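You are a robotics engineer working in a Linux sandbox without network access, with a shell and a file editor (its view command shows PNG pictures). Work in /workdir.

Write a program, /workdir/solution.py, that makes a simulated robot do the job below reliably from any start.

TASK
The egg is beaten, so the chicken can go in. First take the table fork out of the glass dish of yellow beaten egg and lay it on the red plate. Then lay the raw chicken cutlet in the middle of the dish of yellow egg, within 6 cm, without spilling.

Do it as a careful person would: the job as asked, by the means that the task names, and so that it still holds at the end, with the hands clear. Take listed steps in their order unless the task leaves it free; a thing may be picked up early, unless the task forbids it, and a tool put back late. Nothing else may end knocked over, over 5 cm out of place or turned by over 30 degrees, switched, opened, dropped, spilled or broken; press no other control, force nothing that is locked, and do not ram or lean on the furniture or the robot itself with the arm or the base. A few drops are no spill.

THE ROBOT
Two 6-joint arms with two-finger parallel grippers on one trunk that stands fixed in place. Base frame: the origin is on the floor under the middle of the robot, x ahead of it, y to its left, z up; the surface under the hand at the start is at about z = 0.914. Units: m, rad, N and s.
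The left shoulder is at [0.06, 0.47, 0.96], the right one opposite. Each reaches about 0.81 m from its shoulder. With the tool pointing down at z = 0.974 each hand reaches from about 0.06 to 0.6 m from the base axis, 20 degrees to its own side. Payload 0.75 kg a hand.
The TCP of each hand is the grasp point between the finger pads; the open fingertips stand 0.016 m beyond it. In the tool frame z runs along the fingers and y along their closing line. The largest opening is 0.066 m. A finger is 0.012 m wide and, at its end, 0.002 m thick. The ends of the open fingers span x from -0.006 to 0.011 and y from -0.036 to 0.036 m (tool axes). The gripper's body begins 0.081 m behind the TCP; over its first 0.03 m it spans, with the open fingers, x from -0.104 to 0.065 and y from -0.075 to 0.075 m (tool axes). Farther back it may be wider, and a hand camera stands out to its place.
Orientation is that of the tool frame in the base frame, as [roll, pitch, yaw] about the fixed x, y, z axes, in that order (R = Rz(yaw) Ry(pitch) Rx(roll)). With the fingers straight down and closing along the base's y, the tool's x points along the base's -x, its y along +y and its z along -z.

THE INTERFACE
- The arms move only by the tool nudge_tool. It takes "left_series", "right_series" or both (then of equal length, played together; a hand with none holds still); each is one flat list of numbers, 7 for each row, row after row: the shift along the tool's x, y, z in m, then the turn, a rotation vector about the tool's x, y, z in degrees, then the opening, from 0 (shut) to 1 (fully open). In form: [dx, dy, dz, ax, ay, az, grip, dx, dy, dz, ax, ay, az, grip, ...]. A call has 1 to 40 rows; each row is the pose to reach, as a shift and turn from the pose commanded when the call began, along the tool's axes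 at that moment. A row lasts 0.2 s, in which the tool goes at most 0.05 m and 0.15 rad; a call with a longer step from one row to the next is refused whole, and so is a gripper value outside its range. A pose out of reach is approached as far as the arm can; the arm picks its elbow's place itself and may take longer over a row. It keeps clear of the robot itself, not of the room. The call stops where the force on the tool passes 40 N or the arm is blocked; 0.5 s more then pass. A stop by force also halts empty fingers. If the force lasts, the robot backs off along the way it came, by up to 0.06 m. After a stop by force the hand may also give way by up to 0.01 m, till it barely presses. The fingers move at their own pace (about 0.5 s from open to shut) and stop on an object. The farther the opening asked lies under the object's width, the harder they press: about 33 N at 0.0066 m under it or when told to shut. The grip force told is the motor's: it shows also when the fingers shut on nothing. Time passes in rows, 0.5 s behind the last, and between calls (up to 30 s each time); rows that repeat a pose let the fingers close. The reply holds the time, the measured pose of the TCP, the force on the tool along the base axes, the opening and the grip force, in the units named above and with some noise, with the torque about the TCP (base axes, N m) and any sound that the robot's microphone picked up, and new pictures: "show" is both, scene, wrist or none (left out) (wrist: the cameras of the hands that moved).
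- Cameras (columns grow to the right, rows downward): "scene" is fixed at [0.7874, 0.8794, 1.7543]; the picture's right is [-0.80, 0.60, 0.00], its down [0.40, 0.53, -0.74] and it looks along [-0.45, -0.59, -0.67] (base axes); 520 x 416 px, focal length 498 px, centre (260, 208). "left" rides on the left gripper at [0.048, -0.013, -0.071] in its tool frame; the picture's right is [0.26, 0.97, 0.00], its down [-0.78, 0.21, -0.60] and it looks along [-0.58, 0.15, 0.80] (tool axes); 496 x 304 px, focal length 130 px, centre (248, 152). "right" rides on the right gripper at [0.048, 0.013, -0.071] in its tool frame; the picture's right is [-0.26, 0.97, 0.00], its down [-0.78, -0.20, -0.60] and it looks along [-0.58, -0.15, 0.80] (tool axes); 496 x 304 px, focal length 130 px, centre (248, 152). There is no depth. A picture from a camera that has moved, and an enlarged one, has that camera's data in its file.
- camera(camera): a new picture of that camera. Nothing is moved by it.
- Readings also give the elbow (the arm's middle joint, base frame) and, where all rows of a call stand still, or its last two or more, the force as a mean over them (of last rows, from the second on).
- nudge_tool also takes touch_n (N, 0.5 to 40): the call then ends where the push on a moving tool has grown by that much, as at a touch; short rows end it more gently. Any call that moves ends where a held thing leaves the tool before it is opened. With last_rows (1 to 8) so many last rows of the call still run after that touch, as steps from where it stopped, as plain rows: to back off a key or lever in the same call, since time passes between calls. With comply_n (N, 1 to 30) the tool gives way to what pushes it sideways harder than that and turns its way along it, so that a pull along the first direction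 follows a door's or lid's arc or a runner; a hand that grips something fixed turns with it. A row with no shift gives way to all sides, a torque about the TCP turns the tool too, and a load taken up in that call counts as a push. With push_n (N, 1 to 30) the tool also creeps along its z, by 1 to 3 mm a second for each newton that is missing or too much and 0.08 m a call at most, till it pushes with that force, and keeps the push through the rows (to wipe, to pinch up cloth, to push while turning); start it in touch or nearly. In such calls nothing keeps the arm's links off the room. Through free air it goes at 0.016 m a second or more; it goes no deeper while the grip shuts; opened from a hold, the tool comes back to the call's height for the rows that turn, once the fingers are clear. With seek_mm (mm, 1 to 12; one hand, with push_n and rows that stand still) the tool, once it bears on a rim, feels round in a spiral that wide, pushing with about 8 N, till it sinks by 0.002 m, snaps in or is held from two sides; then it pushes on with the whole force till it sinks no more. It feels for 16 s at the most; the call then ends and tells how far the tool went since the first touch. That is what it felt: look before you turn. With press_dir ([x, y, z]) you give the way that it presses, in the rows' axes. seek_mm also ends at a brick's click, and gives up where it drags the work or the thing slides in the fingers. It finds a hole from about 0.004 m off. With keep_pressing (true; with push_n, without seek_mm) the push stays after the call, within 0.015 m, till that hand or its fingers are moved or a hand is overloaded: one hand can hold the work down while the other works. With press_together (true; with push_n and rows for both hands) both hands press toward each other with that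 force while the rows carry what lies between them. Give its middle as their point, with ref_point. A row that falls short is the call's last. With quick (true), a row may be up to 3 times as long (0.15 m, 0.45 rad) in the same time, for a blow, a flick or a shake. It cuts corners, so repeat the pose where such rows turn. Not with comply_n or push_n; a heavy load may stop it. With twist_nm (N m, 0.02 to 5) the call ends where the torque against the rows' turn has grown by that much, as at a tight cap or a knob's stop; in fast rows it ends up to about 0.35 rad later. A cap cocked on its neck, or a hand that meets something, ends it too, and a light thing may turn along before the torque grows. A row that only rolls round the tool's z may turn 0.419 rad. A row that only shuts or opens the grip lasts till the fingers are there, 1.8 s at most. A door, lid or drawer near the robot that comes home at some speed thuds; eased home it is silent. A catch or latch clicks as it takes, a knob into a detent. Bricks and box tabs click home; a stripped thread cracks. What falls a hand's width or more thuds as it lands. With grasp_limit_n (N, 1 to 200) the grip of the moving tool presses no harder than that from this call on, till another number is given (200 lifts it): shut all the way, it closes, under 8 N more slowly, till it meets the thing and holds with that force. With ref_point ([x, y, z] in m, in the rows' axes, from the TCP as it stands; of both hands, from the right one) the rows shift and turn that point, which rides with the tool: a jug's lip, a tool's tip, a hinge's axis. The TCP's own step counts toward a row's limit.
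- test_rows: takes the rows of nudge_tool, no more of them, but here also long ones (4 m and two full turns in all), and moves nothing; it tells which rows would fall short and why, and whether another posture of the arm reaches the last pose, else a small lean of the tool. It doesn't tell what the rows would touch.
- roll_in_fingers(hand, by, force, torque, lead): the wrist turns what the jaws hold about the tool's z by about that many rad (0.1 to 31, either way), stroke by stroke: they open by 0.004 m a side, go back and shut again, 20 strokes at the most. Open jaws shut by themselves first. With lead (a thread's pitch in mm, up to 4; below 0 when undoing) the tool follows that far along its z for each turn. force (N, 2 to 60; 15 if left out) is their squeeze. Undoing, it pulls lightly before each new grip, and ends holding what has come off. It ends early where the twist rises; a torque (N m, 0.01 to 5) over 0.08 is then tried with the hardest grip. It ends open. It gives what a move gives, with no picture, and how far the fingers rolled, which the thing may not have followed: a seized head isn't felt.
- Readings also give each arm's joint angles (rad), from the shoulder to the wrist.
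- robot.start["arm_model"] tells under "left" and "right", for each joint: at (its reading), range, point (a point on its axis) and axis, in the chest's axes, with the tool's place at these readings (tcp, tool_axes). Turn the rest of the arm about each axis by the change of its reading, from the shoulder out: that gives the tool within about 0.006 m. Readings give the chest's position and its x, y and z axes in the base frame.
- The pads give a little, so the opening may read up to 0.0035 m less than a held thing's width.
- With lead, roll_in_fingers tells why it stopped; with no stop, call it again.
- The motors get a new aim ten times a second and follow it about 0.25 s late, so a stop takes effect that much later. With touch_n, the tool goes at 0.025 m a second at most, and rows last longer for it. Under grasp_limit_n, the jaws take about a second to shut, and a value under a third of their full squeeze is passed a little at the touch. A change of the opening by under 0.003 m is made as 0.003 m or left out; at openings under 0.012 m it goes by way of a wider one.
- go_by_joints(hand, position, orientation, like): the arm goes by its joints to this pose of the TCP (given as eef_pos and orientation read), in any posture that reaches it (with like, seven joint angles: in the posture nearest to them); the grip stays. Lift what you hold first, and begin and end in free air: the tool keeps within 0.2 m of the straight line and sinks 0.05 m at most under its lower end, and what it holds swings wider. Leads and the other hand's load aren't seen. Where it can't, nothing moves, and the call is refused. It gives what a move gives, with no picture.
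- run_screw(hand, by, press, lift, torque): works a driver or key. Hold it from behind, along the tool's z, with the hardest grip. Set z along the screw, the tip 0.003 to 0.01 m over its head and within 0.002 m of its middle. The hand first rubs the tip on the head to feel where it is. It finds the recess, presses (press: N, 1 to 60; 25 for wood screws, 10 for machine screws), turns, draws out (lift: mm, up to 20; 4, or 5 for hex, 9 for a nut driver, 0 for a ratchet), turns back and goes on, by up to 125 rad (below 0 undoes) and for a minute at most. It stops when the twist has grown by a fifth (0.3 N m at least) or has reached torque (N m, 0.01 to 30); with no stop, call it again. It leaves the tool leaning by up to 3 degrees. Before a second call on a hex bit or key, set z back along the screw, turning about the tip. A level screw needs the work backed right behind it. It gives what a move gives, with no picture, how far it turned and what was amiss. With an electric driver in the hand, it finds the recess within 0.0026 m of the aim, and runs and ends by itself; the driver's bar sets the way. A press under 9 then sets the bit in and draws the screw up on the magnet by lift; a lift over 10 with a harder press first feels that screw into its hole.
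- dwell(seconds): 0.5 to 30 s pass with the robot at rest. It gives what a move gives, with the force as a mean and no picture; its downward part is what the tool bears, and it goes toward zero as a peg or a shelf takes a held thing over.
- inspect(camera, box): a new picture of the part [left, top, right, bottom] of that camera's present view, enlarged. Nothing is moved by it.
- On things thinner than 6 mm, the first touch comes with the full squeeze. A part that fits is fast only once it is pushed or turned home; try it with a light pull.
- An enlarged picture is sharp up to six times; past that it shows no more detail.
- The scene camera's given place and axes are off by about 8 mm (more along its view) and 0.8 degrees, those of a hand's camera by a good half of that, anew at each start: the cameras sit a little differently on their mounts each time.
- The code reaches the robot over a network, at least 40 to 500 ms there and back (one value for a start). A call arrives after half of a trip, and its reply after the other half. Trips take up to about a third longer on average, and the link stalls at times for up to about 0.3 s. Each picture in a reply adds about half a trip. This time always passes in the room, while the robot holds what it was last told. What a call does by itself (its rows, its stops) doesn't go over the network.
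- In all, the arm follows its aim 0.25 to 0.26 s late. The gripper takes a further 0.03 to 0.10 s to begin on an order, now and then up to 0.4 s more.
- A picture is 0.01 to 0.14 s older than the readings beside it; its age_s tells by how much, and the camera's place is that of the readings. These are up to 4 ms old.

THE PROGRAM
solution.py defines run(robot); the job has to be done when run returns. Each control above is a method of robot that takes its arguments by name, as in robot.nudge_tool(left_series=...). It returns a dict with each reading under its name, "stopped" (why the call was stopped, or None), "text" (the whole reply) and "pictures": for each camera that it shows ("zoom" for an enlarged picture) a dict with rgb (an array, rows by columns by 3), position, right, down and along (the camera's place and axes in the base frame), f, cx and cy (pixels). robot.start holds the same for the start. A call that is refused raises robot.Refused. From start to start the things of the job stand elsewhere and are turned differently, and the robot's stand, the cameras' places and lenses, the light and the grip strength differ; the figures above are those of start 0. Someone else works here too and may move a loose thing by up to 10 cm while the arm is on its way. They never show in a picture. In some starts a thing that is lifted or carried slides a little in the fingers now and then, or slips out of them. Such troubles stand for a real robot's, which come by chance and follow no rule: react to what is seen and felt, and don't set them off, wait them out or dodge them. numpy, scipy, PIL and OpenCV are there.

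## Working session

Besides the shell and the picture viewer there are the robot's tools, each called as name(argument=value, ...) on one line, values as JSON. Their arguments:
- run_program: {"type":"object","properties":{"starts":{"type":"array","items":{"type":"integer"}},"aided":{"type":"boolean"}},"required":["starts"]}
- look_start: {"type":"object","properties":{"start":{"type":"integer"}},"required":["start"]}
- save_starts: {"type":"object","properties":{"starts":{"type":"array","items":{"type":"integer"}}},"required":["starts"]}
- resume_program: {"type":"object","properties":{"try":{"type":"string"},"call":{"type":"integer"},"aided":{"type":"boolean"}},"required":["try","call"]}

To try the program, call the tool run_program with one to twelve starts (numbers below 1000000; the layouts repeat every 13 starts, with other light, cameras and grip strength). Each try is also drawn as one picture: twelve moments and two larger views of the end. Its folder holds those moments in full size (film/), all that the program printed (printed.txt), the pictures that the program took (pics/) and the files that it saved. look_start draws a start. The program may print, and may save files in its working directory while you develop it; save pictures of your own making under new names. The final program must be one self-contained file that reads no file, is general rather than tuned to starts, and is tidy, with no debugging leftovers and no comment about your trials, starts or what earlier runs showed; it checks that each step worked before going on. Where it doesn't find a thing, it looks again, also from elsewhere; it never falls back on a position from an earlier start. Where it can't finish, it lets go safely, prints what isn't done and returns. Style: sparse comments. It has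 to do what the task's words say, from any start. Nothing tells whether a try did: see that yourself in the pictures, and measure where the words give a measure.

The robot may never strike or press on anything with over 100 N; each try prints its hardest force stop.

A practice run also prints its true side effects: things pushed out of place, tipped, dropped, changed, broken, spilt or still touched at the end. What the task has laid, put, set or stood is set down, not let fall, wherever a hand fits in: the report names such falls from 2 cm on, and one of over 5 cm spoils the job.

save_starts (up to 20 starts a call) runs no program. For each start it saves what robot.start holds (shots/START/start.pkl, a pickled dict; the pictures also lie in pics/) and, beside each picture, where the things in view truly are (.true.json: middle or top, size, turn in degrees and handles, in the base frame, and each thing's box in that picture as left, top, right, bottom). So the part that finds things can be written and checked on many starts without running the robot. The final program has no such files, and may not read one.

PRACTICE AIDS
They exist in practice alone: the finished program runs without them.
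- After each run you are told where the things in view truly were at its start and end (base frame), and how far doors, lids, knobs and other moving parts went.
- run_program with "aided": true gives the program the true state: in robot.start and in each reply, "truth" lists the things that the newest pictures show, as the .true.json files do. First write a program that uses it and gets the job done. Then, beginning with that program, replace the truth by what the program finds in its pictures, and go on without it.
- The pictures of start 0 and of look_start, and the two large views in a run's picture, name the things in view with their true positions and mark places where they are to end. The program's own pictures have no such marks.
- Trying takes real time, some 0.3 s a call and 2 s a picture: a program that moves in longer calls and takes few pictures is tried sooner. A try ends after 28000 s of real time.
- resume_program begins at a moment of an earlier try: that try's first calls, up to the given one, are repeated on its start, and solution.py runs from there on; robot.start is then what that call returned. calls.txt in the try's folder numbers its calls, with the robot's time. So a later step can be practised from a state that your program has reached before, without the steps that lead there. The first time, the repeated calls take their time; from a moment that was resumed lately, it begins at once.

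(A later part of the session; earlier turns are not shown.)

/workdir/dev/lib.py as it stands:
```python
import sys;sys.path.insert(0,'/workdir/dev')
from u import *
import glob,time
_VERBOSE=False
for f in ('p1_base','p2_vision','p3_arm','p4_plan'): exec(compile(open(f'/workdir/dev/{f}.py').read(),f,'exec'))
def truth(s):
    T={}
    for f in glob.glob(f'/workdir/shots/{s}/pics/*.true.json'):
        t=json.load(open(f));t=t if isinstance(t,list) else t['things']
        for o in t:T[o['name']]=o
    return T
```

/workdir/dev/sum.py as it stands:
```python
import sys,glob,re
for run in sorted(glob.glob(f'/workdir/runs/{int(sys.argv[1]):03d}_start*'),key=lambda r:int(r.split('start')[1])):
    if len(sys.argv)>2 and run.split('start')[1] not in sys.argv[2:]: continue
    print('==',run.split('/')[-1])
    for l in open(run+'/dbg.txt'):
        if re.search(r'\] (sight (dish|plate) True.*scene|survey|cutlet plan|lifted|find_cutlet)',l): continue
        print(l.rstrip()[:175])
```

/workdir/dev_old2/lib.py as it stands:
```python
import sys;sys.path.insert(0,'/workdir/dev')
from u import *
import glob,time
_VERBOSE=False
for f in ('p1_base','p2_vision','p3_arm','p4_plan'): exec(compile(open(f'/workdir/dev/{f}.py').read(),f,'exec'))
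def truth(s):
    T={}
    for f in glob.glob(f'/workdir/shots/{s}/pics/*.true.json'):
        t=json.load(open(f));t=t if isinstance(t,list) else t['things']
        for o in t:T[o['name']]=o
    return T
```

```bash
cd /workdir/dev && cat p5_job.py
```

```text
class Job:
    """Looks, moves and checks, step by step."""

    SWEEP = [np.array([x, y]) for y in (0.08, 0.27, -0.11, 0.46, -0.3) for x in (0.36, 0.55)]

    def __init__(self, robot):
        self.robot, self.readings = robot, dict(robot.start)
        self.scene, self.scene_shift = View(robot.start["pictures"]["scene"]), np.zeros(3)
        self.arms = [Arm(robot, self.readings, side) for side in ("left", "right")]
        self.counter = Counter()
        self.load = {}
        self.troubles = self.misses = 0
        self.cutlet_laid = False

    def park(self, spared=None):
        for arm in self.arms:
            home = at(arm.shoulder + [0.17, 0, 0], PARK_HEIGHT)
            if arm is not spared and np.linalg.norm(arm.tcp - home) > 0.04:
                above = arm.within_reach(at(arm.tcp, PARK_HEIGHT), arm.axes), arm.axes
                arm.play(arm.route(arm.pose, above, 0.048) + arm.route(above, (home, facing(0)), 0.048))

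    def travel(self, arm, tcp, axes, pace=0.04):
        self.park(arm)
        arm.play(find_way(self.counter, arm, (tcp, axes), pace, self.load.get(arm)))
        arm.move(tcp, axes, within=0.012, tries=1)

    def scene_view(self, spot, radius):
        box = zoom_box(self.scene, ring(spot, radius, 0.95) - self.scene_shift)
        view = View(self.robot.inspect(camera="scene", box=box)["pictures"]["zoom"])
        view.place = view.pivot = view.place + self.scene_shift
        return view

    def free_scene_view(self, spot, radius):
        self.park()
        return self.scene_view(spot, radius)

    def hand_view(self, spot, radius, arm=None):
        """A view from above, by the hand that gets there best unless one is named."""
        arm = arm or min(self.arms, key=lambda a: apart(a.shoulder, spot) - 0.15 * (a is self.arms[0]))
        yaw = bearing(at(spot, 0) - arm.shoulder)
        axes = facing(yaw)
        tcp = arm.within_reach(at(spot, 1.14 if spot[1] < 0.4 else PARK_HEIGHT) - 0.03 * level(yaw), axes)
        self.park(arm)
        above = at(arm.tcp, max(arm.tcp[2], tcp[2])), arm.axes
        arm.play(arm.route(arm.pose, above, 0.048) + arm.route(above, (tcp, axes), 0.048))
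        return arm.look(ring(spot, radius, 0.94))

    def viewpoints(self, *likely):
        """Spots with a way to view each: the likely ones first, then the whole counter."""
        cameras = [self.free_scene_view, self.hand_view][::-1 if self.troubles % 3 == 2 else 1]
        for spots in ([spot for spot in likely if spot is not None], self.SWEEP):
            for camera, spot in itertools.product(cameras, spots):
                yield spot[:2], camera

    def sight(self, view, name, reach=0.14):
        """Finds the dish or the plate in a view, also where it has been moved to within the reach."""
        colour, disc = (view.yellow, EGG) if name == "dish" else (view.red, PLATE)
        known = getattr(self.counter, name)
        for guess in (known, spot_disc(view, colour, disc)):
            if guess is None or known is not None and apart(guess, known) > reach:
                continue
            if view.arm:
                centre = view.arm.level_on(view, colour, guess, disc)
            else:
                fit = fit_disc(view, colour, guess, disc, [0.001, 0.001, 0.002 if self.scene_shift.any() else 0.012])
                centre = fit and fit[0]
            if centre is not None:
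                setattr(self.counter, name, centre)
                dbg(self, f'sight {name} True', view.arm) #D
                return True
        dbg(self, f'sight {name} False', view.arm) #D
        return False

    def sight_near(self, view, spot, reach):
        for name in ("dish", "plate"):
            if apart(getattr(self.counter, name), spot) < reach:
                self.sight(view, name)

    def sight_past_load(self, arm, name):
        """Finds the dish or the plate under a hand that carries something; else the scene camera does."""
        centre = getattr(self.counter, name)
        if not self.sight(arm.look(ring(centre, 0.18, 0.935)), name):
            self.sight(self.scene_view(centre, 0.25), name)

    def survey(self):
        """Finds the dish and the plate anew, and the cutlet if it shows."""
        counter, missing = self.counter, ["dish", "plate"]
        for spot, camera in self.viewpoints(WORK_AREA.mean(0)):
            view = camera(spot, 0.45)
            missing = [name for name in missing if not self.sight(view, name, 0.14 if view.arm else 1)]
            if not missing:
                counter.left_end = min(counter.left_end, counter.dish[1] + BOTTLE_GAP)
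                outline = find_cutlet(view, spot, 0.5, counter.dish, counter.plate)
                if outline is not None:
                    counter.cutlet = middle_of(outline)
                dbg(self, 'survey') #D
                return
        raise Trouble(f"the {missing[0]} was not found")

    def line_up(self):
        """Learns how the left hand truly stands, and brings the scene camera in line with it."""
        counter = self.counter
        close = self.hand_view(counter.dish, 0.17, self.arms[0])
        far = self.scene_view(counter.dish, 0.2)
        from_afar = counter.dish if self.sight(far, "dish") else None
        if not self.sight(close, "dish"):
            raise Trouble("the hand's camera did not find the dish")
        if from_afar is not None:
            self.scene_shift = far.place - self.scene.place + at(counter.dish - from_afar, 0)
        self.sight(self.scene_view(counter.plate, 0.2), "plate")

    def find_fork(self):
        counter = self.counter
        roll = 0.0 if counter.fork is None else counter.fork[5]
        for spot, camera in self.viewpoints(counter.fork, counter.dish):
            for _ in range(2):
                view = camera(spot, 0.22)
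                self.sight_near(view, spot, 0.18)
                finder = ForkFinder(view, counter.dish, counter.plate, ring(spot, 0.05, 0.95, 4))
                pose, match = finder.search(spot, 0.135, likely_roll=roll)
                dbg(self, f'find_fork {pose} {match:.2f}', view.arm) #D
                if match < FORK_MATCH:
                    break
                if apart(pose, spot) < 0.115:
                    counter.fork = pose
                    return
                spot = pose[:2]
        raise Trouble("the fork was not found")

    def sight_fork(self, arm):
        """Finds the fork again from close by, where the hand may hide a part of it."""
        counter, fork = self.counter, self.counter.fork
        view = arm.look(np.vstack([on_fork(fork, fork_line([-0.11, 0.11], side)) for side in (-4, 4)]))
        self.sight_near(view, fork, 0.15)
        finder = ForkFinder(view, counter.dish, counter.plate, on_fork(fork, SPINE))
        yaws = fork[3] + np.add.outer([0, math.pi], np.arange(-0.3, 0.3, 0.04)).ravel()
        pose, match = finder.search(fork, 0.04, yaws, fork[5])
        dbg(self, f'sight_fork {pose} {match:.2f} seen {view.sees(on_fork(pose, SPINE)).mean():.2f}', arm) #D
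        if match < 0.03 + 0.25 * view.sees(on_fork(pose, SPINE)).mean():
            raise Trouble("the fork is no longer where it was")
        counter.fork = pose

    def take_fork(self):
        """Gives the arm that holds the fork, and the tool's pose in the fork's frame."""
        counter, choice, arm = self.counter, None, None
        for _ in range(5):
            plan = ForkPlan(counter, self.arms)
            choice, (tcp, axes), hold = plan.pick(choice)
            dbg(self, f'plan {choice[0]} {plan.total:.1f} hold {hold[0]} beta {math.degrees(math.asin(hold[1][0,2])):.0f} flip {choice[1]%2}') #D
            if arm is self.arms[choice[0]] and apart(arm.tcp, tcp) < 0.025 and angle_between(arm.axes, axes) < 0.25:
                break
            arm = self.arms[choice[0]]
            if not arm.levelled:
                self.sight(self.hand_view(counter.plate, 0.13, arm), "plate")
            self.travel(arm, tcp + HOVER * UP, axes)
            self.sight_fork(arm)
        else:
            raise Trouble("the fork's place stays unsure")
        arm.grip = (FORK_OPENING + 0.008) / FULL_OPENING
        arm.descend(tcp - (0.002 + 0.003 * (self.misses % 3)) * UP, axes)
        arm.look(on_fork(counter.fork, fork_line([-0.11, 0.11]))) #D
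        dbg(self, f'at grasp {tcp} {arm.tcp}', arm) #D
        arm.set_grip(0, 200, rows=4)
        dbg(self, f'shut {arm.opening}', arm) #D
        self.pick_up(arm, (SPINE - hold[0]) @ hold[1], "fork", 0.002, 0.027)
        return arm, hold

    def pick_up(self, arm, points, name, least, most):
        """Lifts what the shut fingers hold (points in tool axes) over the dish's rim; its width has to fit."""
        if least < arm.opening < most:
            self.load[arm] = points
            lowest = placed(*arm.pose, points)[:, 2].min()
            arm.move(arm.tcp + max(DISH_TOP + 0.02 - lowest, 0.03) * UP, pace=0.015, within=0.01, tries=1)
            dbg(self, f'lifted {arm.opening}', arm) #D
        if not least < arm.opening < most:
            self.misses += 1
            raise Trouble(f"the fingers missed the {name}")

    def lay_fork(self, arm, hold):
        for look in range(5):
            plan = ForkPlan(self.counter, self.arms)
            tcp, axes = plan.lay(arm, hold)
            dbg(self, f'lay {plan.poses[plan.best]} tip {math.degrees(plan.tips[plan.best]):.0f} {plan.total:.1f}') #D
            if look and apart(arm.tcp, tcp) < 0.04 and angle_between(arm.axes, axes) < 0.3:
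                break
            self.travel(arm, tcp + HOVER * UP, axes, pace=0.03)
            self.sight_past_load(arm, "plate")
        arm.descend(tcp, axes)
        for force in (6, 3):
            arm.set_grip(0, force, rows=6)
        self.scene_view(plan.poses[plan.best], 0.13) #D
        dbg(self, f'at lay {tcp} {arm.tcp} {arm.opening}', arm) #D
        self.let_go(arm, FORK_OPENING)

    def let_go(self, arm, width):
        """Opens the fingers gently and rises; notes where to look for what they held."""
        if arm in self.load:
            spot = placed(*arm.pose, self.load.pop(arm)).mean(0)[:2]
            if self.counter.fork_laid:
                self.counter.cutlet = spot
            else:
                self.counter.fork[:2] = spot
        for share in (0.25, 0.6, 1.0):
            arm.set_grip(arm.opening + share * max(width - arm.opening, 0))
        arm.move(arm.tcp + 0.07 * UP, pace=0.02, within=0.02, tries=1)
        arm.grip = 1.0

    def find_cutlet(self):
        counter = self.counter
        for spot, camera in self.viewpoints(counter.cutlet, counter.dish):
            view = camera(spot, 0.2)
            self.sight_near(view, spot, 0.12)
            outline = find_cutlet(view, spot, 0.15, counter.dish, counter.plate)
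            if outline is not None:
                counter.cutlet = middle_of(outline)
                dbg(self, 'find_cutlet', view.arm) #D
                return outline
        raise Trouble("the cutlet was not found")

    def take_cutlet(self, outline):
        """Gives the arm that holds the cutlet: the one nearer the dish, unless only the other can take it."""
        counter, arm = self.counter, None
        for _ in range(5):
            options = [(*cutlet_grasp(counter, each, outline), each) for each in self.arms]
            cost, (tcp, axes), chosen = min(options, key=lambda option: option[0] + 0.4 * COST_LIMIT * (
                option[2] is not min(self.arms, key=lambda each: apart(each.shoulder, counter.dish))))
            dbg(self, f'cutlet plan {chosen.side} {cost:.1f} {np.degrees(np.r_[split_turn(axes)])}') #D
            if cost > COST_LIMIT:
                raise Trouble("the cutlet is out of reach")
            if arm is chosen and apart(arm.tcp, tcp) < 0.025 and angle_between(arm.axes, axes) < 0.3:
                break
            arm = chosen
            if not arm.levelled:
                self.sight(self.hand_view(counter.plate, 0.13, arm), "plate")
            self.travel(arm, tcp + HOVER * UP, axes)
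            view = arm.look(ring(counter.cutlet, 0.08, TOP))
            outline = find_cutlet(view, counter.cutlet, 0.04, counter.dish, counter.plate)
            if outline is None:
                raise Trouble("the cutlet is no longer where it was")
            counter.cutlet = middle_of(outline)
            dbg(self, 'sight_cutlet', arm) #D
        else:
            raise Trouble("the cutlet's place stays unsure")
        arm.descend(tcp - 0.002 * (self.misses % 3) * UP, axes)
        arm.look(ring(counter.cutlet, 0.06, TOP)) #D
        dbg(self, f'at cutlet {tcp} {arm.tcp}', arm) #D
        arm.set_grip(0, CUTLET_FORCE, rows=8)
        underside = ring(counter.cutlet, 0.045, counter.ground(tcp) - 0.003, 8)
        self.pick_up(arm, (underside - arm.tcp) @ arm.axes, "cutlet", 0.006, 0.06)
        return arm

    def lay_cutlet(self, arm):
        counter = self.counter
        for look in range(5):
            spot, (tcp, axes) = cutlet_place(counter, self.arms, arm)
            if look and apart(arm.tcp, tcp) < 0.03:
                break
            self.travel(arm, at(tcp, tcp[2] + DISH_TOP + 0.04 - spot[2]), axes, pace=0.03)
            self.sight_past_load(arm, "dish")
        arm.descend(tcp, axes)
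        self.scene_view(spot, 0.13) #D
        dbg(self, f'at egg {tcp} {arm.tcp} {arm.opening}', arm) #D
        self.let_go(arm, FULL_OPENING)

    def recover(self):
        """Sets down what a hand still holds, opens both and draws them back."""
        for arm in self.arms:
            if arm in self.load and arm.opening > 0.002:
                points = np.vstack([self.load[arm], hand_points(arm.opening)[0]])
                drop = self.counter.headroom(placed(*arm.pose, points), 0.003)
                with contextlib.suppress(Trouble):
                    arm.move(arm.tcp - max(drop - 0.003, 0) * UP, pace=0.012, within=0.004, tries=1)
            if arm.grip < 1:
                self.let_go(arm, FULL_OPENING)
        self.park()

    def step(self):
        """Looks how things stand and works at the first thing that is not done."""
        counter = self.counter
        self.survey()
        if not self.arms[0].levelled:
            self.line_up()
        self.find_fork()
        counter.fork_laid = apart(counter.fork, counter.plate) < 0.06
        if not counter.fork_laid:
            self.lay_fork(*self.take_fork())
            return
        outline = self.find_cutlet()
        self.cutlet_laid = apart(counter.cutlet, counter.dish) < 0.04
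        if not self.cutlet_laid:
            self.lay_cutlet(self.take_cutlet(outline))


def run(robot):
    job = Job(robot)
    for _ in range(ROUNDS):
        try:
            job.step()
        except (Trouble, robot.Refused) as trouble:
            print(f"Looking again: {trouble}")
            dbg(job, f'TROUBLE {trouble}') #D
            job.troubles += 1
            with contextlib.suppress(Trouble, robot.Refused):
                job.recover()
        if job.counter.fork_laid and job.cutlet_laid:
            break
    with contextlib.suppress(Trouble, robot.Refused):
        job.recover()
    if not job.counter.fork_laid:
        print("Not done: the fork is not known to lie on the red plate.")
    if not job.cutlet_laid:
        print("Not done: the cutlet is not known to lie in the middle of the egg.")
```

```bash
cd /workdir/dev && cat p2_vision.py
```

```text
def blur(image, sigma):
    return cv2.GaussianBlur(image, (0, 0), sigma)


def sample(image, uv, outside=0.0):
    """Bilinear values of an image at pixels of shape (rows, columns, 2)."""
    uv = np.clip(uv, -99, 9999).astype(np.float32)
    return cv2.remap(image, uv, None, cv2.INTER_LINEAR, borderValue=(outside,) * 4)


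class View:
    """A picture with its camera; `hidden` marks where the own hand is in the way."""

    def __init__(self, picture):
        self.rgb = np.asarray(picture["rgb"])
        self.place = np.array(picture["position"], float)
        self.axes = np.array([picture["right"], picture["down"], picture["along"]], float).T
        self.f = picture["f"]
        self.middle = np.array([picture["cx"], picture["cy"]]) - 0.5
        self.pivot, self.arm = self.place, None
        self.hidden = np.zeros(self.rgb.shape[:2], np.float32)

    def project(self, points):
        q = (np.asarray(points) - self.place) @ self.axes
        return q[..., :2] / np.maximum(q[..., 2:], 1e-3) * self.f + self.middle

    def on_plane(self, uv, z):
        q = (np.asarray(uv, float) - self.middle) / self.f
        ray = q @ self.axes[:, :2].T + self.axes[:, 2]
        return self.place + ray * (z - self.place[2]) / np.minimum(ray[..., 2:], -1e-3)

    def pixels_per_metre(self, point):
        return self.f / max((point - self.place) @ self.axes[:, 2], 0.03)

    def sees(self, points):
        uv = self.project(points).reshape(1, -1, 2)
        return sample(self.hidden, uv, 1.0)[0] < 0.5

    @cached_property
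    def colours(self):
        """Logarithms of red, green and blue, balanced on the pale counter."""
        log = np.log(blur(self.rgb.astype(np.float32), 0.7) + 12)
        tint = np.stack([log[..., 0] - log[..., 1], log[..., 2] - log[..., 1]], -1)
        pale = (np.abs(tint).max(-1) < 0.3) & (log[..., 1] > 4.5) & (self.rgb.max(-1) < 254)
        if pale.sum() > 200:
            log -= np.median(log[pale] - log[pale][:, 1:2], 0)
        return log

    @cached_property
    def red(self):
        r, g, b = cv2.split(self.colours)
        return np.clip(r - np.maximum(g, b) - np.maximum(g - b, 0), 0, 0.5) / 0.5

    @cached_property
    def yellow(self):
        r, g, b = cv2.split(self.colours)
        return np.clip(np.minimum(r, g) - b - np.maximum(r - g - 0.2, 0), 0, 0.6) / 0.6

    def from_above(self, image, corner, shape, z, cell, outside=0.0):
        cells = np.indices(shape).transpose(1, 2, 0) * cell + corner
        return sample(image, self.project(np.dstack([cells, np.full(shape, z)])), outside)


def blobs(mask, corner, cell):
    """Outlines in metres of the patches of a map from above."""
    found = cv2.findContours(mask.astype(np.uint8), cv2.RETR_EXTERNAL, cv2.CHAIN_APPROX_NONE)[0]
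    return [(c[:, 0, ::-1] * cell + corner).astype(np.float32) for c in found if len(c) > 20]


def spot_disc(view, colour, disc):
    """Rough centre of the disc of that colour, or None."""
    radius, z, _ = disc
    cell, corner = 0.004, WORK_AREA[0] - 0.16
    shape = tuple(((WORK_AREA[1] + 0.16 - corner) / cell).astype(int))
    fill = np.minimum(view.from_above(colour, corner, shape, z, cell) * 1.6, 1)
    reach = np.hypot(*(np.indices((71, 71)) - 35)) * cell
    inner, outer = reach < radius, (reach > radius + 0.004) & (reach < radius + 0.025)
    match = cv2.filter2D(fill, -1, (inner / inner.sum() - outer / outer.sum()).astype(np.float32))[35:-35, 35:-35]
    if match.max() < 0.4:
        return None
    return (np.array(np.unravel_index(match.argmax(), match.shape)) + 35) * cell + corner


def rim_pixels(view, colour, centre, disc, width):
    """Where the colour ends near the disc's outline: pixels, outward normals and which of them count."""
    radius, z, slant = disc
    rim = ring(centre, radius, z)
    sharp = ((view.place - rim) * (rim - at(centre, z))).sum(1) / radius < slant * (view.place[2] - z)
    radii = radius + np.linspace(-width, width, 61)
    spokes = view.project(np.stack([ring(centre, r, z) for r in radii], 1))
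    values, clear = sample(colour, spokes), sample(view.hidden, spokes, 1.0) < 0.5
    span = int(np.clip(0.0025 / width * 30, 2, 12))
    drop = np.zeros_like(values)
    drop[:, span:-span] = (values[:, :-2 * span] - values[:, 2 * span:]) * clear[:, :-2 * span] * clear[:, 2 * span:]
    weights = np.clip(drop - 0.8 * drop.max(1, keepdims=True), 0, None) + 1e-9
    weights *= np.abs(np.arange(61) - drop.argmax(1)[:, None]) <= 2 * span
    pixels = (spokes * weights[..., None]).sum(1) / weights.sum(1)[:, None]
    along = np.roll(spokes[:, 30], 1, 0) - np.roll(spokes[:, 30], -1, 0)
    normals = along[:, ::-1] * [1, -1] / (np.linalg.norm(along, axis=1)[:, None] + 1e-9)
    return pixels, normals, sharp & (drop.max(1) > 0.25)


def fit_disc(view, colour, centre, disc, slack):
    """Fits a level circle of known size, letting the camera tilt and rise within the slack.

    Gives the centre, the tilt and the rise and leaves the view so, or None.
    """
    start = view.place, view.axes

    def misfit(x):
        tilt = turn([x[2], x[3], 0])
        view.place, view.axes = view.pivot + tilt @ (start[0] - view.pivot) + x[4] * UP, tilt @ start[1]
        off = ((view.project(ring(x[:2], *disc[:2])) - pixels) * normals).sum(1)
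        return off[good] / view.pixels_per_metre(at(x[:2], disc[1]))

    def errors(x):
        return np.r_[100 * width * np.arcsinh(np.arcsinh(misfit(x) * 5 / width)), x[2:] / slack]

    x = np.array([centre[0], centre[1], 0, 0, 0])
    for width in (0.035, 0.02, 0.01, 0.006):
        pixels, normals, good = rim_pixels(view, colour, x[:2], disc, width)
        if good.sum() < 30:
            break
        x = least_squares(errors, x, x_scale=0.01).x
        if (np.abs(misfit(x)) < 0.0017).sum() >= 42 and width < 0.01 and (np.abs(x[2:] / slack) < 3.5).all():
            view.pivot = view.pivot + x[4] * UP
            return x[:2], turn([x[2], x[3], 0]), x[4]
    view.place, view.axes = start
    return None


def fork_line(x, side=0.0):
    x = np.asarray(x, float)
    return np.stack([x, side * np.interp(x, FORK[:, 0], FORK[:, 1]), np.interp(x, FORK[:, 0], FORK[:, 2])], -1)


SPINE = fork_line(np.linspace(-0.1, 0.1, 9))


@lru_cache
def fork_cuts(gap, step):
    """Cuts across the fork as four points each (outside, inside, inside, outside), their weights and which must show.

    Two cuts lie past the handle, where no fork should be, and three run lengthwise over its end.
    """
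    x = np.r_[np.arange(-0.094, 0.032, step), np.arange(0.04, 0.095, step * 0.7), -0.111, -0.121]
    width = np.interp(x, FORK[1:, 0], FORK[1:, 1])
    inner = (width - gap).clip(0)
    cuts = np.repeat(fork_line(x)[:, None], 4, 1)
    cuts[..., 1] = np.stack([-width - gap, -inner, inner, width + gap], 1)
    ends = [fork_line(-0.101 + gap * np.array([-1.5, 1.5, 1.5, -1.5])) + [0, y, 0] for y in (-0.002, 0, 0.002)]
    weights = np.r_[np.full(len(x) - 2, step / 0.2), -0.05, -0.05, 0.03, 0.03, 0.03]
    return np.vstack([cuts, ends]), weights, np.r_[(x > -0.1) & (x < 0.056), 1, 1, 1]


def fork_axes(poses):
    """A fork pose is x, y, z, yaw, pitch (tines down) and roll."""
    return Rotation.from_euler("ZYX", np.asarray(poses)[..., 3:]).as_matrix()


def upright(poses):
    return fork_axes(np.asarray(poses) * [1, 1, 1, 1, 1, 0])


def on_fork(poses, points):
    return np.asarray(poses)[..., None, :3] + points @ np.swapaxes(fork_axes(poses), -1, -2)


def ground(points, dish, plate, margin=0.0):
    """The greatest height of counter, dish or plate within the margin round each point."""
    height = np.full(points.shape[:-1], TOP)
    for centre, shape in ((dish, DISH_SHAPE), (plate, PLATE_SHAPE)):
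        reach = np.hypot(points[..., 0] - centre[0], points[..., 1] - centre[1])
        height = np.maximum(height, np.interp(np.clip(shape[0][-2], reach - margin, reach + margin), *shape))
    return height


def at_rest(poses, dish, plate):
    """The poses with the height and pitch at which the fork lies on what is under it."""
    poses = np.array(poses, float, ndmin=2)
    x = np.linspace(-0.1, 0.1, 26)
    under = (fork_line(x)[:, 2] - 0.001) * np.cos(poses[:, 5:]) - 0.002
    way = np.stack([np.cos(poses[:, 3]), np.sin(poses[:, 3])], -1)[:, None]
    rows, slope = np.arange(len(poses)), np.zeros(len(poses))
    for _ in range(2):
        along = x / np.hypot(1, slope)[:, None]
        need = ground(poses[:, None, :2] + along[..., None] * way, dish, plate) - under
        for _ in range(3):
            excess = need + slope[:, None] * along
            back, front = excess[:, :12].argmax(1), excess[:, 13:].argmax(1) + 13
            slope = (need[rows, back] - need[rows, front]) / (along[rows, front] - along[rows, back])
    poses[:, 2] = need[rows, back] + slope * along[rows, back]
    poses[:, 4] = np.arctan(slope)
    return poses


def climb(starts, spread, score, rounds, tries=60):
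    """Random local search from each start; the spread narrows round by round."""
    rng = np.random.default_rng(0)
    best = np.array(starts, float, ndmin=2)
    for k in range(rounds):
        steps = rng.normal(size=(len(best), tries, best.shape[1])) * spread * 0.75 ** k
        steps *= rng.random(steps.shape) < 0.7
        steps[:, 0] = 0
        trial = best[:, None] + steps
        values = score(trial.reshape(-1, best.shape[1])).reshape(len(best), tries)
        best = trial[np.arange(len(best)), values.argmax(1)]
    return best, values.max(1)


class ForkFinder:
    """Looks for the fork's shape among the thin grey things of a view; a match is about 1 at best."""

    def __init__(self, view, dish, plate, near):
        self.view, self.dish, self.plate = view, dish, plate
        seen = view.sees(near)
        scales = [view.pixels_per_metre(point) for point in (near[seen] if seen.any() else near)]
        self.scale, size = min(scales), min(int(0.025 * max(scales)) * 2 + 1, 151)
        behind = cv2.medianBlur(np.ascontiguousarray(view.rgb), size).astype(np.float32)
        power = ((np.log(blur(view.rgb.astype(np.float32), 0.6) + 12) - np.log(behind + 12)) ** 2).mean(-1)
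        tint = ((np.ptp(view.colours, axis=-1) - 0.1) / 0.25).clip(0, 1)
        gaps = cv2.getStructuringElement(cv2.MORPH_ELLIPSE, (int(0.003 * self.scale) * 2 + 1,) * 2)
        thin = cv2.morphologyEx(power / (power + 0.029) * (1 - tint), cv2.MORPH_CLOSE, gaps)
        dark = ((90 - behind.max(-1)) / 30).clip(0, 1)
        self.maps = np.dstack([thin, np.minimum(tint, 1 - thin), np.maximum(view.hidden, 0.7 * dark)]).astype(np.float32)
        self.smoothed = lru_cache(lambda gap: blur(self.maps, max(0.45 * gap * self.scale, 0.4)))

    def match(self, poses, gap, step=0.005):
        cuts, weights, needed = fork_cuts(gap, step)
        points = on_fork(poses, cuts.reshape(-1, 3))
        values = sample(self.smoothed(gap), self.view.project(points), 1.0).reshape(len(poses), -1, 4, 3)
        thin, tint, hidden = values.transpose(3, 2, 0, 1)
        strip = (thin[1] + thin[2]) / 2 - 0.3 * (thin[0] + thin[3]) - 0.4 * np.maximum(thin[0], thin[3])
        strip = strip.clip(0) * (1 + 0.7 * np.minimum(tint[0], tint[3]))
        middle = points[:, 1::4]
        in_egg = np.hypot(middle[..., 0] - self.dish[0], middle[..., 1] - self.dish[1]) < EGG[0]
        dry = np.where(in_egg, middle[..., 2] - EGG[1], 1) / 0.004
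        lack = 0.25 * (1 + tint[1] + tint[2]) * needed
        evidence = strip * (dry + 1.3).clip(0, 1) - lack * dry.clip(0, 1)
        return (evidence * (1 - np.maximum(hidden[0], hidden[3]))) @ weights

    def refine(self, pose):
        """The best matching pose close to the given one, and its match."""
        slack = np.array([0.004, 0.004, 0.002, 0.03, 0.02, 0.15])
        best = np.tile(pose, (4, 1))
        for gap, share in ((0.0018, 1.0), (0.001, 0.4)):
            def score(poses):
                return self.match(poses, gap) - 0.012 * (((poses - pose) / slack) ** 2).sum(1)
            best, values = climb(best, slack * share, score, 8, 100)
        best = best[values.argmax()]
        return best, float(self.match(best[None], 0.0018)[0])

    def search(self, centre, radius, yaws=np.radians(np.arange(0, 360, 3)), likely_roll=0.0):
        """The best resting pose with its middle within the radius, and its match."""
        along, across = np.meshgrid(np.arange(-radius, radius, 0.014), np.arange(-radius, radius, 0.004))
        inside = np.hypot(along, across) < radius
        grid = np.stack([along[inside], across[inside]], 1)
        fits = []
        for roll in (0, math.pi):
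            seeds = []
            for yaw in yaws:
                poses = np.zeros((len(grid), 6))
                poses[:, :2], poses[:, 3], poses[:, 5] = grid @ turn(yaw * UP)[:2, :2].T + centre[:2], yaw, roll
                poses = at_rest(poses, self.dish, self.plate)
                values = self.match(poses, 0.0035, 0.014)
                seeds += [(values[k], poses[k]) for k in np.argsort(-values)[:4]]
            seeds = [pose for _, pose in sorted(seeds, key=lambda seed: -seed[0])[:50]]
            best, values = climb(seeds, np.array([0.006, 0.006, 0, 0.035, 0, 0]),
                                 lambda poses: self.match(at_rest(poses, self.dish, self.plate), 0.0022, 0.008), 6, 40)
            fits += [self.refine(pose) for pose in at_rest(best[np.argsort(-values)[:3]], self.dish, self.plate)]
        self.fits = fits #D
        return max(fits, key=lambda fit: fit[1] + 0.03 * math.cos(fit[0][5] - likely_roll))


def finger_outline(opening):
    """Points on the fingertips' silhouettes in the tool frame, points beside them, and the side of the dark."""
    points, beside, sides = [], [], []
    for sign in (-1, 1):
        y = sign * (opening / 2 + 0.001)
        corners = np.array([[0.0105, y + sign * 0.008, -0.003], [0.006, y + sign * 0.0006, 0.017],
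                            [0.006, y, 0.017], [-0.0045, y, 0.017], [-0.0077, y, -0.003]])
        for k in (0, 2, 3):
            share = np.linspace(0.12, 0.88, 7)[:, None]
            points.append(corners[k] + share * (corners[k + 1] - corners[k]))
            beside.append(corners[k] + (share + 0.02) * (corners[k + 1] - corners[k]))
            sides += [sign] * 7
    return np.vstack(points), np.vstack(beside), np.array(sides)


def fit_mount(view, tcp, axes, opening):
    """How far the hand camera sits from its stated place (tool axes), judged by the dark fingertips."""
    points, beside, sides = finger_outline(opening)
    light = blur(np.log(view.rgb.max(-1).astype(np.float32) + 10), 0.8)
    spread = np.array([0.005, 0.004, 0.007])

    def contrast(shifts, gap):
        uv = view.project(tcp + (points - shifts[:, None]) @ axes.T)
        way = view.project(tcp + (beside - shifts[:, None]) @ axes.T) - uv
        out = way[..., ::-1] * [-1, 1] / np.linalg.norm(way, axis=-1, keepdims=True) * sides[:, None] * gap
        return np.clip(sample(light, uv + out) - sample(light, uv - out), -0.2, 0.9).mean(1)

    best = np.random.default_rng(0).normal(size=(12, 3)) * spread
    for gap, share in ((0.03, 1.0), (0.012, 0.3), (0.004, 0.1)):
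        best, values = climb(best, spread * share, lambda shifts: contrast(shifts, gap * view.f), 6)
    best = best[values.argmax()]
    return best, float(contrast(best[None], 0.012 * view.f)[0])


def hand_mask(view, tcp, axes, opening):
    mask = np.zeros(view.rgb.shape[:2], np.uint8)
    sections = [(0.018, -0.005, 0.007, 0.003), (-0.015, -0.010, 0.014, 0.014), (-0.045, -0.016, 0.02, 0.035),
                (-0.06, -0.05, 0.012, 0.06)]
    for sign in (-1, 1):
        for pair in zip(sections, sections[1:]):
            corners = np.array([[x, sign * (opening / 2 + y), z] for z, x0, x1, thick in pair
                                for x in (x0, x1) for y in (0, thick)])
            uv = np.clip(view.project(tcp + corners @ axes.T), -5000, 5000)
            cv2.fillConvexPoly(mask, cv2.convexHull(uv.round().astype(np.int32)), 1)
    size = int(view.f / 60) * 2 + 1
    return cv2.dilate(mask, np.ones((size, size), np.uint8)).astype(np.float32)


def find_cutlet(view, near, radius, dish, plate):
    """Outline of the cutlet from above, within the radius of a point, or None."""
    cell, corner = 0.001, np.asarray(near[:2]) - radius - 0.06
    z = EGG[1] + 0.002 if apart(near, dish) < EGG[0] else TOP + 0.006
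    shape = (int(2 * (radius + 0.06) / cell),) * 2
    r, g, b = cv2.split(view.from_above(view.colours, corner, shape, z, cell))
    hidden = view.from_above(view.hidden, corner, shape, z, cell, 1.0) > 0.5
    points = np.dstack([np.indices(shape).transpose(1, 2, 0) * cell + corner, np.full(shape, z)])

    def covered_by(centre, disc, margin):
        seen = view.on_plane(view.project(points), disc[1])
        return np.hypot(seen[..., 0] - centre[0], seen[..., 1] - centre[1]) < disc[0] + margin

    over_egg = covered_by(dish, EGG, 0.014)
    meat = np.where(over_egg, r - g > 0.07 + 0.4 * np.maximum(g - b, 0), (r - g > 0.12) & (r - b > 0.16))
    meat &= ~hidden & ~covered_by(plate, PLATE, 0.004) & (r > 3.9)
    disc = cv2.getStructuringElement(cv2.MORPH_ELLIPSE, (7, 7))
    meat = cv2.morphologyEx(cv2.morphologyEx(meat.astype(np.uint8), cv2.MORPH_CLOSE, disc), cv2.MORPH_OPEN, disc)
    found = []
    for outline in blobs(meat, corner, cell):
        area, longest = cv2.contourArea(outline), 2 * cv2.minEnclosingCircle(outline)[1]
        if 0.0012 < area < 0.008 and longest < 0.13 and apart(middle_of(outline), near) < radius:
            found.append((abs(math.log(area / 0.004)) + 0.5 * apart(middle_of(outline), near) / radius, outline))
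    return min(found, key=lambda item: item[0])[1].astype(float) if found else None


def middle_of(outline):
    moments = cv2.moments(np.asarray(outline, np.float32) * 1000)
    return np.array([moments["m10"], moments["m01"]]) / moments["m00"] / 1000
```

```bash
cd /workdir && cat /tmp/t.py; echo ------; cat /tmp/e.py | head -80; ls runs | tail -8; ls shots | head -40
```

```text
exec(open('/workdir/dev/lib.py').read())
def plan(c,arms):
    out='';tot=None
    for leg in range(3):
        t0=time.time();P=ForkPlan(c,arms);ch,(tcp,ax),hold=P.pick();a=arms[ch[0]];t=P.total;tot=tot or t
        a.readings[a.side+'_eef_pos']=tcp;a.readings[a.side+'_orientation']=Rotation.from_matrix(ax).as_euler('xyz')
        t2,a2=P.lay(a,hold);pose=P.poses[P.best]
        out+=f" | {a.side[0]} {t:.1f} s {hold[0][0]:.3f} z {hold[0][2]*1000:.0f} b {math.degrees(math.asin(hold[1][0,2])):.0f} f{ch[1]%2} st {a.strain(tcp,ax):.1f} roll {a.posture(tcp,ax)[3]:.1f} -> {pose[:2].round(2)} yaw {math.degrees(pose[3])%360:.0f} off {apart(pose,c.plate):.3f} tip {math.degrees(P.tips[P.best]):.0f} lean {math.degrees(math.acos(-a2[2,2])):.0f} st {a.strain(t2,a2):.1f} cut {c.from_cutlet(on_fork(pose,SPINE)):.2f} {time.time()-t0:.1f}s"
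        c.fork=pose
        if apart(pose,c.plate)<.05: break
    return tot,out
def setup(s):
    st=pickle.load(open(f'/workdir/shots/{s}/start.pkl','rb'));T=truth(s)
    arms=[Arm(None,dict(st),k) for k in('left','right')]
    c=Counter();c.dish=np.array(T['egg pie dish']['centre'][:2]);c.plate=np.array(T['red side plate']['centre'][:2]);c.cutlet=np.array(T['chicken cutlet']['centre'][:2]);c.left_end=c.dish[1]+BOTTLE_GAP
    f=T['table fork'];c.fork=c.at_rest([*f['centre'],math.radians(f['yaw']),0,0])[0]
    return c,arms
if __name__=='__main__':
  for s in (0,1,2,3,4,5,6,7,9,10,11,12):
    print(s,plan(*setup(s))[1])
------
def hand_points(opening):
    """Fingertips and the rest of the hand in the tool frame."""
    def corners(xs, ys, z):
        return [[x, side * y, z] for x in xs for y in ys for side in (-1, 1)]

    rest = corners((-0.012, 0.018), [opening / 2 + 0.016], -0.025) + corners((-0.04, 0.04), [0.04], -0.2)
    for z in (-0.081, -0.12):
        rest += corners((-0.04, 0.01, 0.065), (0.025, 0.075), z) + corners([-0.104], [0.035], z)
    return np.array(corners((-0.005, 0.006), (0.004, opening / 2 + 0.002), FINGER_TIP)), np.array(rest)


def placed(tcp, axes, points):
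    return tcp[..., None, :] + points @ np.swapaxes(axes, -1, -2)


class Counter:
    """Where the things were last seen, and what that leaves free."""

    def __init__(self):
        self.dish = self.plate = self.cutlet = self.fork = None
        self.fork_laid = False
        self.left_end = WORK_AREA[1, 1]

    def ground(self, points, margin=0.0):
        return ground(points, self.dish, self.plate, margin)

    def at_rest(self, poses):
        return at_rest(poses, self.dish, self.plate)

    def headroom(self, points, margin):
        """Height of the points over everything, with the bottles to the left and the dishes at the back."""
        left = (points[..., 1] - self.left_end) * 10 + TOP
        back = (points[..., 0] - BACK_ROW) * 10 + TOP
        floor = np.maximum(np.minimum(left, BOTTLE_TOP), np.minimum(back, BACK_ROW_TOP))
        if self.fork_laid:
            along, across, _ = np.moveaxis((points - self.fork[:3]) @ turn(self.fork[3] * UP), -1, 0)
            over_fork = (np.abs(along) < 0.105 + margin) & (np.abs(across) < 0.012 + margin)
            floor = np.maximum(floor, over_fork * (self.fork[2] + 0.01))
        elif self.cutlet is not None:
            over_cutlet = np.linalg.norm(points[..., :2] - self.cutlet, axis=-1) < 0.04 + margin
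            floor = np.maximum(floor, over_cutlet * (TOP + 0.02))
        return (points[..., 2] - np.maximum(floor, self.ground(points, margin))).min(-1)

    def hand_room(self, tcp, axes, opening):
        """Room under the fingertips, and under the rest of the hand."""
        tips, rest = hand_points(opening)
        return self.headroom(placed(tcp, axes, tips), 0.007), self.headroom(placed(tcp, axes, rest), 0.015) - 0.012

    def from_cutlet(self, points):
        """How near the points come to the cutlet's middle."""
        if self.cutlet is None:
            return np.ones(points.shape[:-2])
        return np.linalg.norm(points[..., :2] - self.cutlet, axis=-1).min(-1)

    def is_bare(self, points):
        """Whether all the points lie over bare counter, well inside its front edge."""
        bare = (self.ground(points, 0.025) <= TOP) & (points[..., 0] > FRONT_EDGE) & (points[..., 0] < BACK_ROW - 0.03)
        return bare.all(-1) & (self.from_cutlet(points) > 0.07)


def grasp_costs(counter, tcp, axes, opening, most_raised):
    """What each tool pose costs for lack of room, and how far it has to be raised for the fingertips to stay free."""
    tips, rest = counter.hand_room(tcp, axes, opening)
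    raised = (-tips).clip(0)
    return 2 * (raised / most_raised) ** 2 + 5000 * ((raised - most_raised).clip(0) + (-rest - raised).clip(0)), raised


class ForkPlan:
    """The cheapest way of the fork to the plate, by way of the bare counter where one grip can't reach.

    A hold is the tool's pose in the fork's frame. Held near its end, the fork may arrive with the tines tipped up,
    for they sink once the grip is light; that lets the hand lean toward a far plate.
    """

    BITE = 0.019
    RELAY_COST = 12

    def __init__(self, counter, arms):
        self.counter, self.arms = counter, arms
        self.roll = math.pi * (math.cos(counter.fork[5]) < 0)
014_start2
014_start4
014_start5
015_start0
016_start0
017_start0
017_start1
017_start7
0
1
10
11
12
2
3
4
5
6
7
9
```

```bash
cd /workdir && for s in 0 7 1; do echo == $s; cat runs/017_start$s/printed.txt | cut -c1-200 | head -45; done
```

```text
== 0
35.0 0.009 32.8 [25.  0. 15.] 16
36.4 0.009 32.7 [24.  1. 15.] 16
38.1 0.009 33.1 [23.  3. 17.] 18
39.7 0.009 33.5 [23.  3. 17.] 18
41.3 0.009 33.5 [23.  4. 17.] 18
42.8 0.009 32.8 [22.  3. 16.] 18
44.4 0.009 32.9 [22.  2. 16.] 18
46.1 0.009 32.8 [23.  1. 16.] 18
47.7 0.009 32.9 [23.  2. 17.] 18
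49.3 0.009 33.0 [24.  4. 17.] 18
50.8 0.009 33.2 [23.  5. 17.] 18
52.4 0.009 33.0 [22.  3. 16.] 18
53.9 0.009 33.4 [23.  2. 16.] 18
55.5 0.009 33.2 [23.  1. 16.] 18
57.0 0.009 32.7 [23.  3. 17.] 18
58.5 0.009 33.2 [23.  3. 17.] 18
60.1 0.009 32.3 [24.  4. 17.] 18
61.7 0.009 32.8 [22.  3. 16.] 18
63.2 0.009 33.3 [23.  2. 15.] 18
64.8 0.009 32.3 [22.  1. 15.] 18
66.4 0.009 33.2 [23.  2. 17.] 18
67.9 0.009 33.0 [23.  3. 17.] 18
69.5 0.009 32.7 [24.  4. 17.] 18
71.0 0.009 33.1 [22.  3. 16.] 18
72.6 0.009 32.7 [22.  2. 16.] 18
== 7
43.1 0.0067 33.2 [-7. -1. 10.] 38
44.1 0.0067 32.4 [-8. -2.  9.] 38
45.4 0.0067 32.9 [-7. -0. 10.] 38
46.7 0.0069 33.0 [-6. -1.  9.] 37
48.0 0.0065 33.1 [-7. -0.  8.] 33
49.2 0.0065 32.5 [-8. -2.  8.] 32
50.5 0.0065 33.2 [-8. -2.  8.] 32
51.8 0.0065 32.8 [-8. -2.  9.] 32
53.0 0.0065 33.2 [-8. -0.  8.] 32
54.3 0.0065 32.3 [-7. -0.  7.] 32
55.5 0.0065 32.8 [-7. -1.  7.] 32
56.8 0.0065 32.7 [-8. -1.  7.] 32
58.1 0.0065 32.9 [-8. -2.  8.] 32
59.3 0.0065 32.7 [-9. -2.  8.] 32
60.6 0.0065 32.8 [-8. -1.  8.] 32
61.9 0.0065 32.7 [-7. -1.  8.] 32
63.2 0.0065 32.8 [-7. -0.  7.] 32
64.4 0.0065 33.2 [-8. -2.  7.] 31
65.7 0.0063 33.0 [-8. -2.  8.] 31
66.9 0.0063 33.6 [-9. -2.  8.] 32
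68.2 0.0063 32.7 [-8. -1.  7.] 32
69.5 0.0063 33.6 [-7. -0.  7.] 32
70.7 0.0063 32.9 [-7. -0.  7.] 32
72.1 0.0063 32.5 [-8. -2.  7.] 31
73.3 0.0063 32.5 [-9. -2.  7.] 31
== 1
32.0 0.0096 29.1 [22. -2. 24.] 24
33.8 0.0096 29.4 [22. -1. 24.] 24
35.5 0.0096 29.5 [21. -0. 24.] 24
37.2 0.0096 29.0 [22. -1. 24.] 24
38.9 0.0096 29.2 [19.  0. 24.] 24
40.8 0.0096 29.4 [21. -2. 25.] 24
42.5 0.0096 28.6 [22. -2. 24.] 24
44.2 0.0096 29.4 [23. -2. 24.] 24
46.1 0.0096 29.1 [21. -1. 25.] 24
47.8 0.0096 28.6 [21. -0. 25.] 24
49.4 0.0096 29.2 [21.  0. 24.] 24
51.2 0.0096 28.5 [21. -2. 24.] 24
52.9 0.0096 29.5 [22. -1. 24.] 24
54.6 0.0096 28.7 [22. -2. 25.] 24
56.3 0.0096 28.8 [21. -0. 24.] 24
58.0 0.0096 29.5 [21. -1. 24.] 24
59.9 0.0096 28.8 [20.  1. 25.] 24
61.6 0.0096 28.8 [22. -2. 25.] 24
63.2 0.0096 28.9 [23. -2. 25.] 24
65.0 0.0096 28.9 [23. -2. 24.] 24
66.6 0.0096 29.4 [22.  0. 24.] 24
68.4 0.0096 29.3 [22. -1. 24.] 24
70.1 0.0096 29.0 [21. -0. 24.] 25
71.8 0.0096 29.2 [21. -1. 25.] 24
73.7 0.0096 29.6 [22. -1. 24.] 24
```

```bash
cd /workdir && diff <(sed -n '/^class Job/,$p' /tmp/e.py) dev/p5_job.py; diff <(sed '/^class Job/,$d' /tmp/e.py) dev/p4_plan.py; python3 dev/sum.py 17; cat dev/m.py; cat dev/lib.py
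```

```text
295,303c295,312
<     job=Job(robot);job.survey();job.line_up();job.find_fork();arm,hold=job.take_fork();p0,a0=arm.pose
<     def show():
<         arm.look(ring(arm.tcp,.1,arm.tcp[2]));d=job.readings;t=_TRUTH['fork'];r=arm.axes.T@(np.array(t['centre'])-arm.tcp)*1000
<         print(d['time_s'],d['left_opening'],d['left_grasp_force'],r.round(),t['tilt'])
<     show()
<     for i in range(24):
<         try: arm.play(arm.route(arm.pose,(p0+[-.03*(3-abs(i%6-3)),.02*(3-abs(i%6-3)),.01],a0),.03))
<         except Trouble as e: show();print(e);break
<         show()
---
>     job = Job(robot)
>     for _ in range(ROUNDS):
>         try:
>             job.step()
>         except (Trouble, robot.Refused) as trouble:
>             print(f"Looking again: {trouble}")
>             dbg(job, f'TROUBLE {trouble}') #D
>             job.troubles += 1
>             with contextlib.suppress(Trouble, robot.Refused):
>                 job.recover()
>         if job.counter.fork_laid and job.cutlet_laid:
>             break
>     with contextlib.suppress(Trouble, robot.Refused):
>         job.recover()
>     if not job.counter.fork_laid:
>         print("Not done: the fork is not known to lie on the red plate.")
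>     if not job.cutlet_laid:
>         print("Not done: the cutlet is not known to lie in the middle of the egg.")
75c75
<     BITE = 0.019
---
>     BITE = 0.012
82c82
<             (0.003,), np.radians(range(-45, 50, 5)), (0, math.pi)))).T
---
>             (-0.08, -0.066, -0.045, -0.02, 0.005, 0.024), np.radians(range(-45, 50, 5)), (0, math.pi)))).T
128,129c128
<         total=costs[:, 0] + self.liking;choice = np.unravel_index(total.argmin(), total.shape)
<         if 0 and not self.relayed:
---
>         if total[choice] > self.RELAY_COST + 3 and not self.relayed:
== 017_start0
[6 14s] sight dish True dish_err [ 1. -7.] left tilt [ 1.5 -1.5] mm 0.89
[9 19s] find_fork [0.4383 0.1943 0.9615 2.8993 0.3537 0.2185] 0.31 | fork [0.438, 0.202, 0.963] 2.880 21
[9 19s] plan 0 2.6 hold [ 0.0035 -0.     -0.0016] beta 40 flip 1
[11 27s] sight dish True dish_err [-1. -2.] left tilt [ 2.3 -0.8] mm 0.89
[11 27s] sight_fork [0.4396 0.2007 0.9614 2.8981 0.358  0.1085] 0.64 seen 1.00 | fork [0.438, 0.202, 0.963] 2.880 21
[11 27s] plan 0 3.0 hold [0.0029 0.     0.    ] beta 40 flip 1
[14 31s] at grasp [0.437  0.2014 0.9604] [0.4386 0.2039 0.9633] | fork [0.424, 0.21, 0.958] 2.932 18 F [16.9, -9.1, 9.6]
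[15 33s] shut 0.009 | fork [0.412, 0.212, 0.956] 2.915 17
== 017_start1
[6 9s] sight dish True dish_err [2. 2.] left tilt [-0.  -1.6] mm 0.90
[9 14s] find_fork [0.4169 0.3996 0.963  4.6506 0.3399 0.0851] 0.51 | fork [0.412, 0.394, 0.963] -1.606 21
[9 14s] plan 0 4.3 hold [ 0.0021 -0.      0.0033] beta 45 flip 1
[11 22s] sight dish True dish_err [-2.  3.] left tilt [-0.4 -0.8] mm 0.90
[11 22s] sight_fork [0.4123 0.4008 0.9601 4.6395 0.3514 0.1523] 0.68 seen 1.00 | fork [0.412, 0.394, 0.963] -1.606 21
[11 22s] plan 0 7.9 hold [0.0022 0.     0.0027] beta 45 flip 1
[14 28s] at grasp [0.4121 0.3978 0.9619] [0.414  0.396  0.9662] | fork [0.408, 0.381, 0.959] -1.553 18 F [5.9, 4.5, 20.8]
[15 30s] shut 0.0091 | fork [0.412, 0.365, 0.956] -1.588 17
== 017_start7
[6 12s] sight dish True dish_err [5. 6.] left tilt [-2.2 -1.7] mm 0.90
[9 15s] find_fork [0.3583 0.2886 0.9623 0.8841 0.3489 0.1491] 0.44 | fork [0.354, 0.284, 0.963] 0.855 21
[9 15s] plan 0 1.8 hold [ 0.0037  0.     -0.002 ] beta 40 flip 1
[11 25s] sight dish True dish_err [2. 7.] left tilt [-2.4  1. ] mm 0.90
[11 25s] sight_fork [0.3554 0.2848 0.9652 0.8992 0.3556 0.0776] 0.57 seen 1.00 | fork [0.354, 0.284, 0.963] 0.855 21
[11 25s] plan 0 1.5 hold [ 0.0036  0.     -0.0012] beta 45 flip 0
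[13 34s] sight dish True dish_err [ 3. 12.] left tilt [-2.3  0.9] mm 0.90
[13 34s] sight_fork [0.3601 0.2898 0.9641 0.9172 0.3813 0.1215] 0.69 seen 0.89 | fork [0.354, 0.284, 0.963] 0.855 21
[13 34s] plan 0 1.1 hold [ 0.0044 -0.     -0.004 ] beta 40 flip 0
[16 39s] at grasp [0.3617 0.2918 0.9588] [0.3654 0.2926 0.9602] | fork [0.364, 0.29, 0.959] 0.890 19 F [4.5, -3.2, 13.3]
[17 41s] shut 0.0056 | fork [0.369, 0.299, 0.957] 0.873 17
import sys;sys.path.insert(0,'/workdir/dev')
from u import *
import glob
sel=sys.argv[3:];ims=[];sc=float(sys.argv[2])
cache={}
for s in sel:
    r,st,n=s.split(':');run=f'/workdir/runs/{int(r):03d}_start{st}'
    if run not in cache: cache={run:pickle.load(open(run+'/log.pkl','rb'))}
    for k,name,a,d in cache[run]:
        if k==int(n):
            for c,p in (d.get('pictures') or {}).items():
                im=cv2.resize(p['rgb'],None,fx=sc,fy=sc,interpolation=cv2.INTER_AREA);cv2.putText(im,s,(3,14),0,.5,(0,255,0),1);ims.append(im)
print([i.shape for i in ims])
cv2.imwrite('/workdir/view/a.png',grid(ims,int(sys.argv[1])))
import sys;sys.path.insert(0,'/workdir/dev')
from u import *
import glob,time
_VERBOSE=False
for f in ('p1_base','p2_vision','p3_arm','p4_plan'): exec(compile(open(f'/workdir/dev/{f}.py').read(),f,'exec'))
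def truth(s):
    T={}
    for f in glob.glob(f'/workdir/shots/{s}/pics/*.true.json'):
        t=json.load(open(f));t=t if isinstance(t,list) else t['things']
        for o in t:T[o['name']]=o
    return T
```

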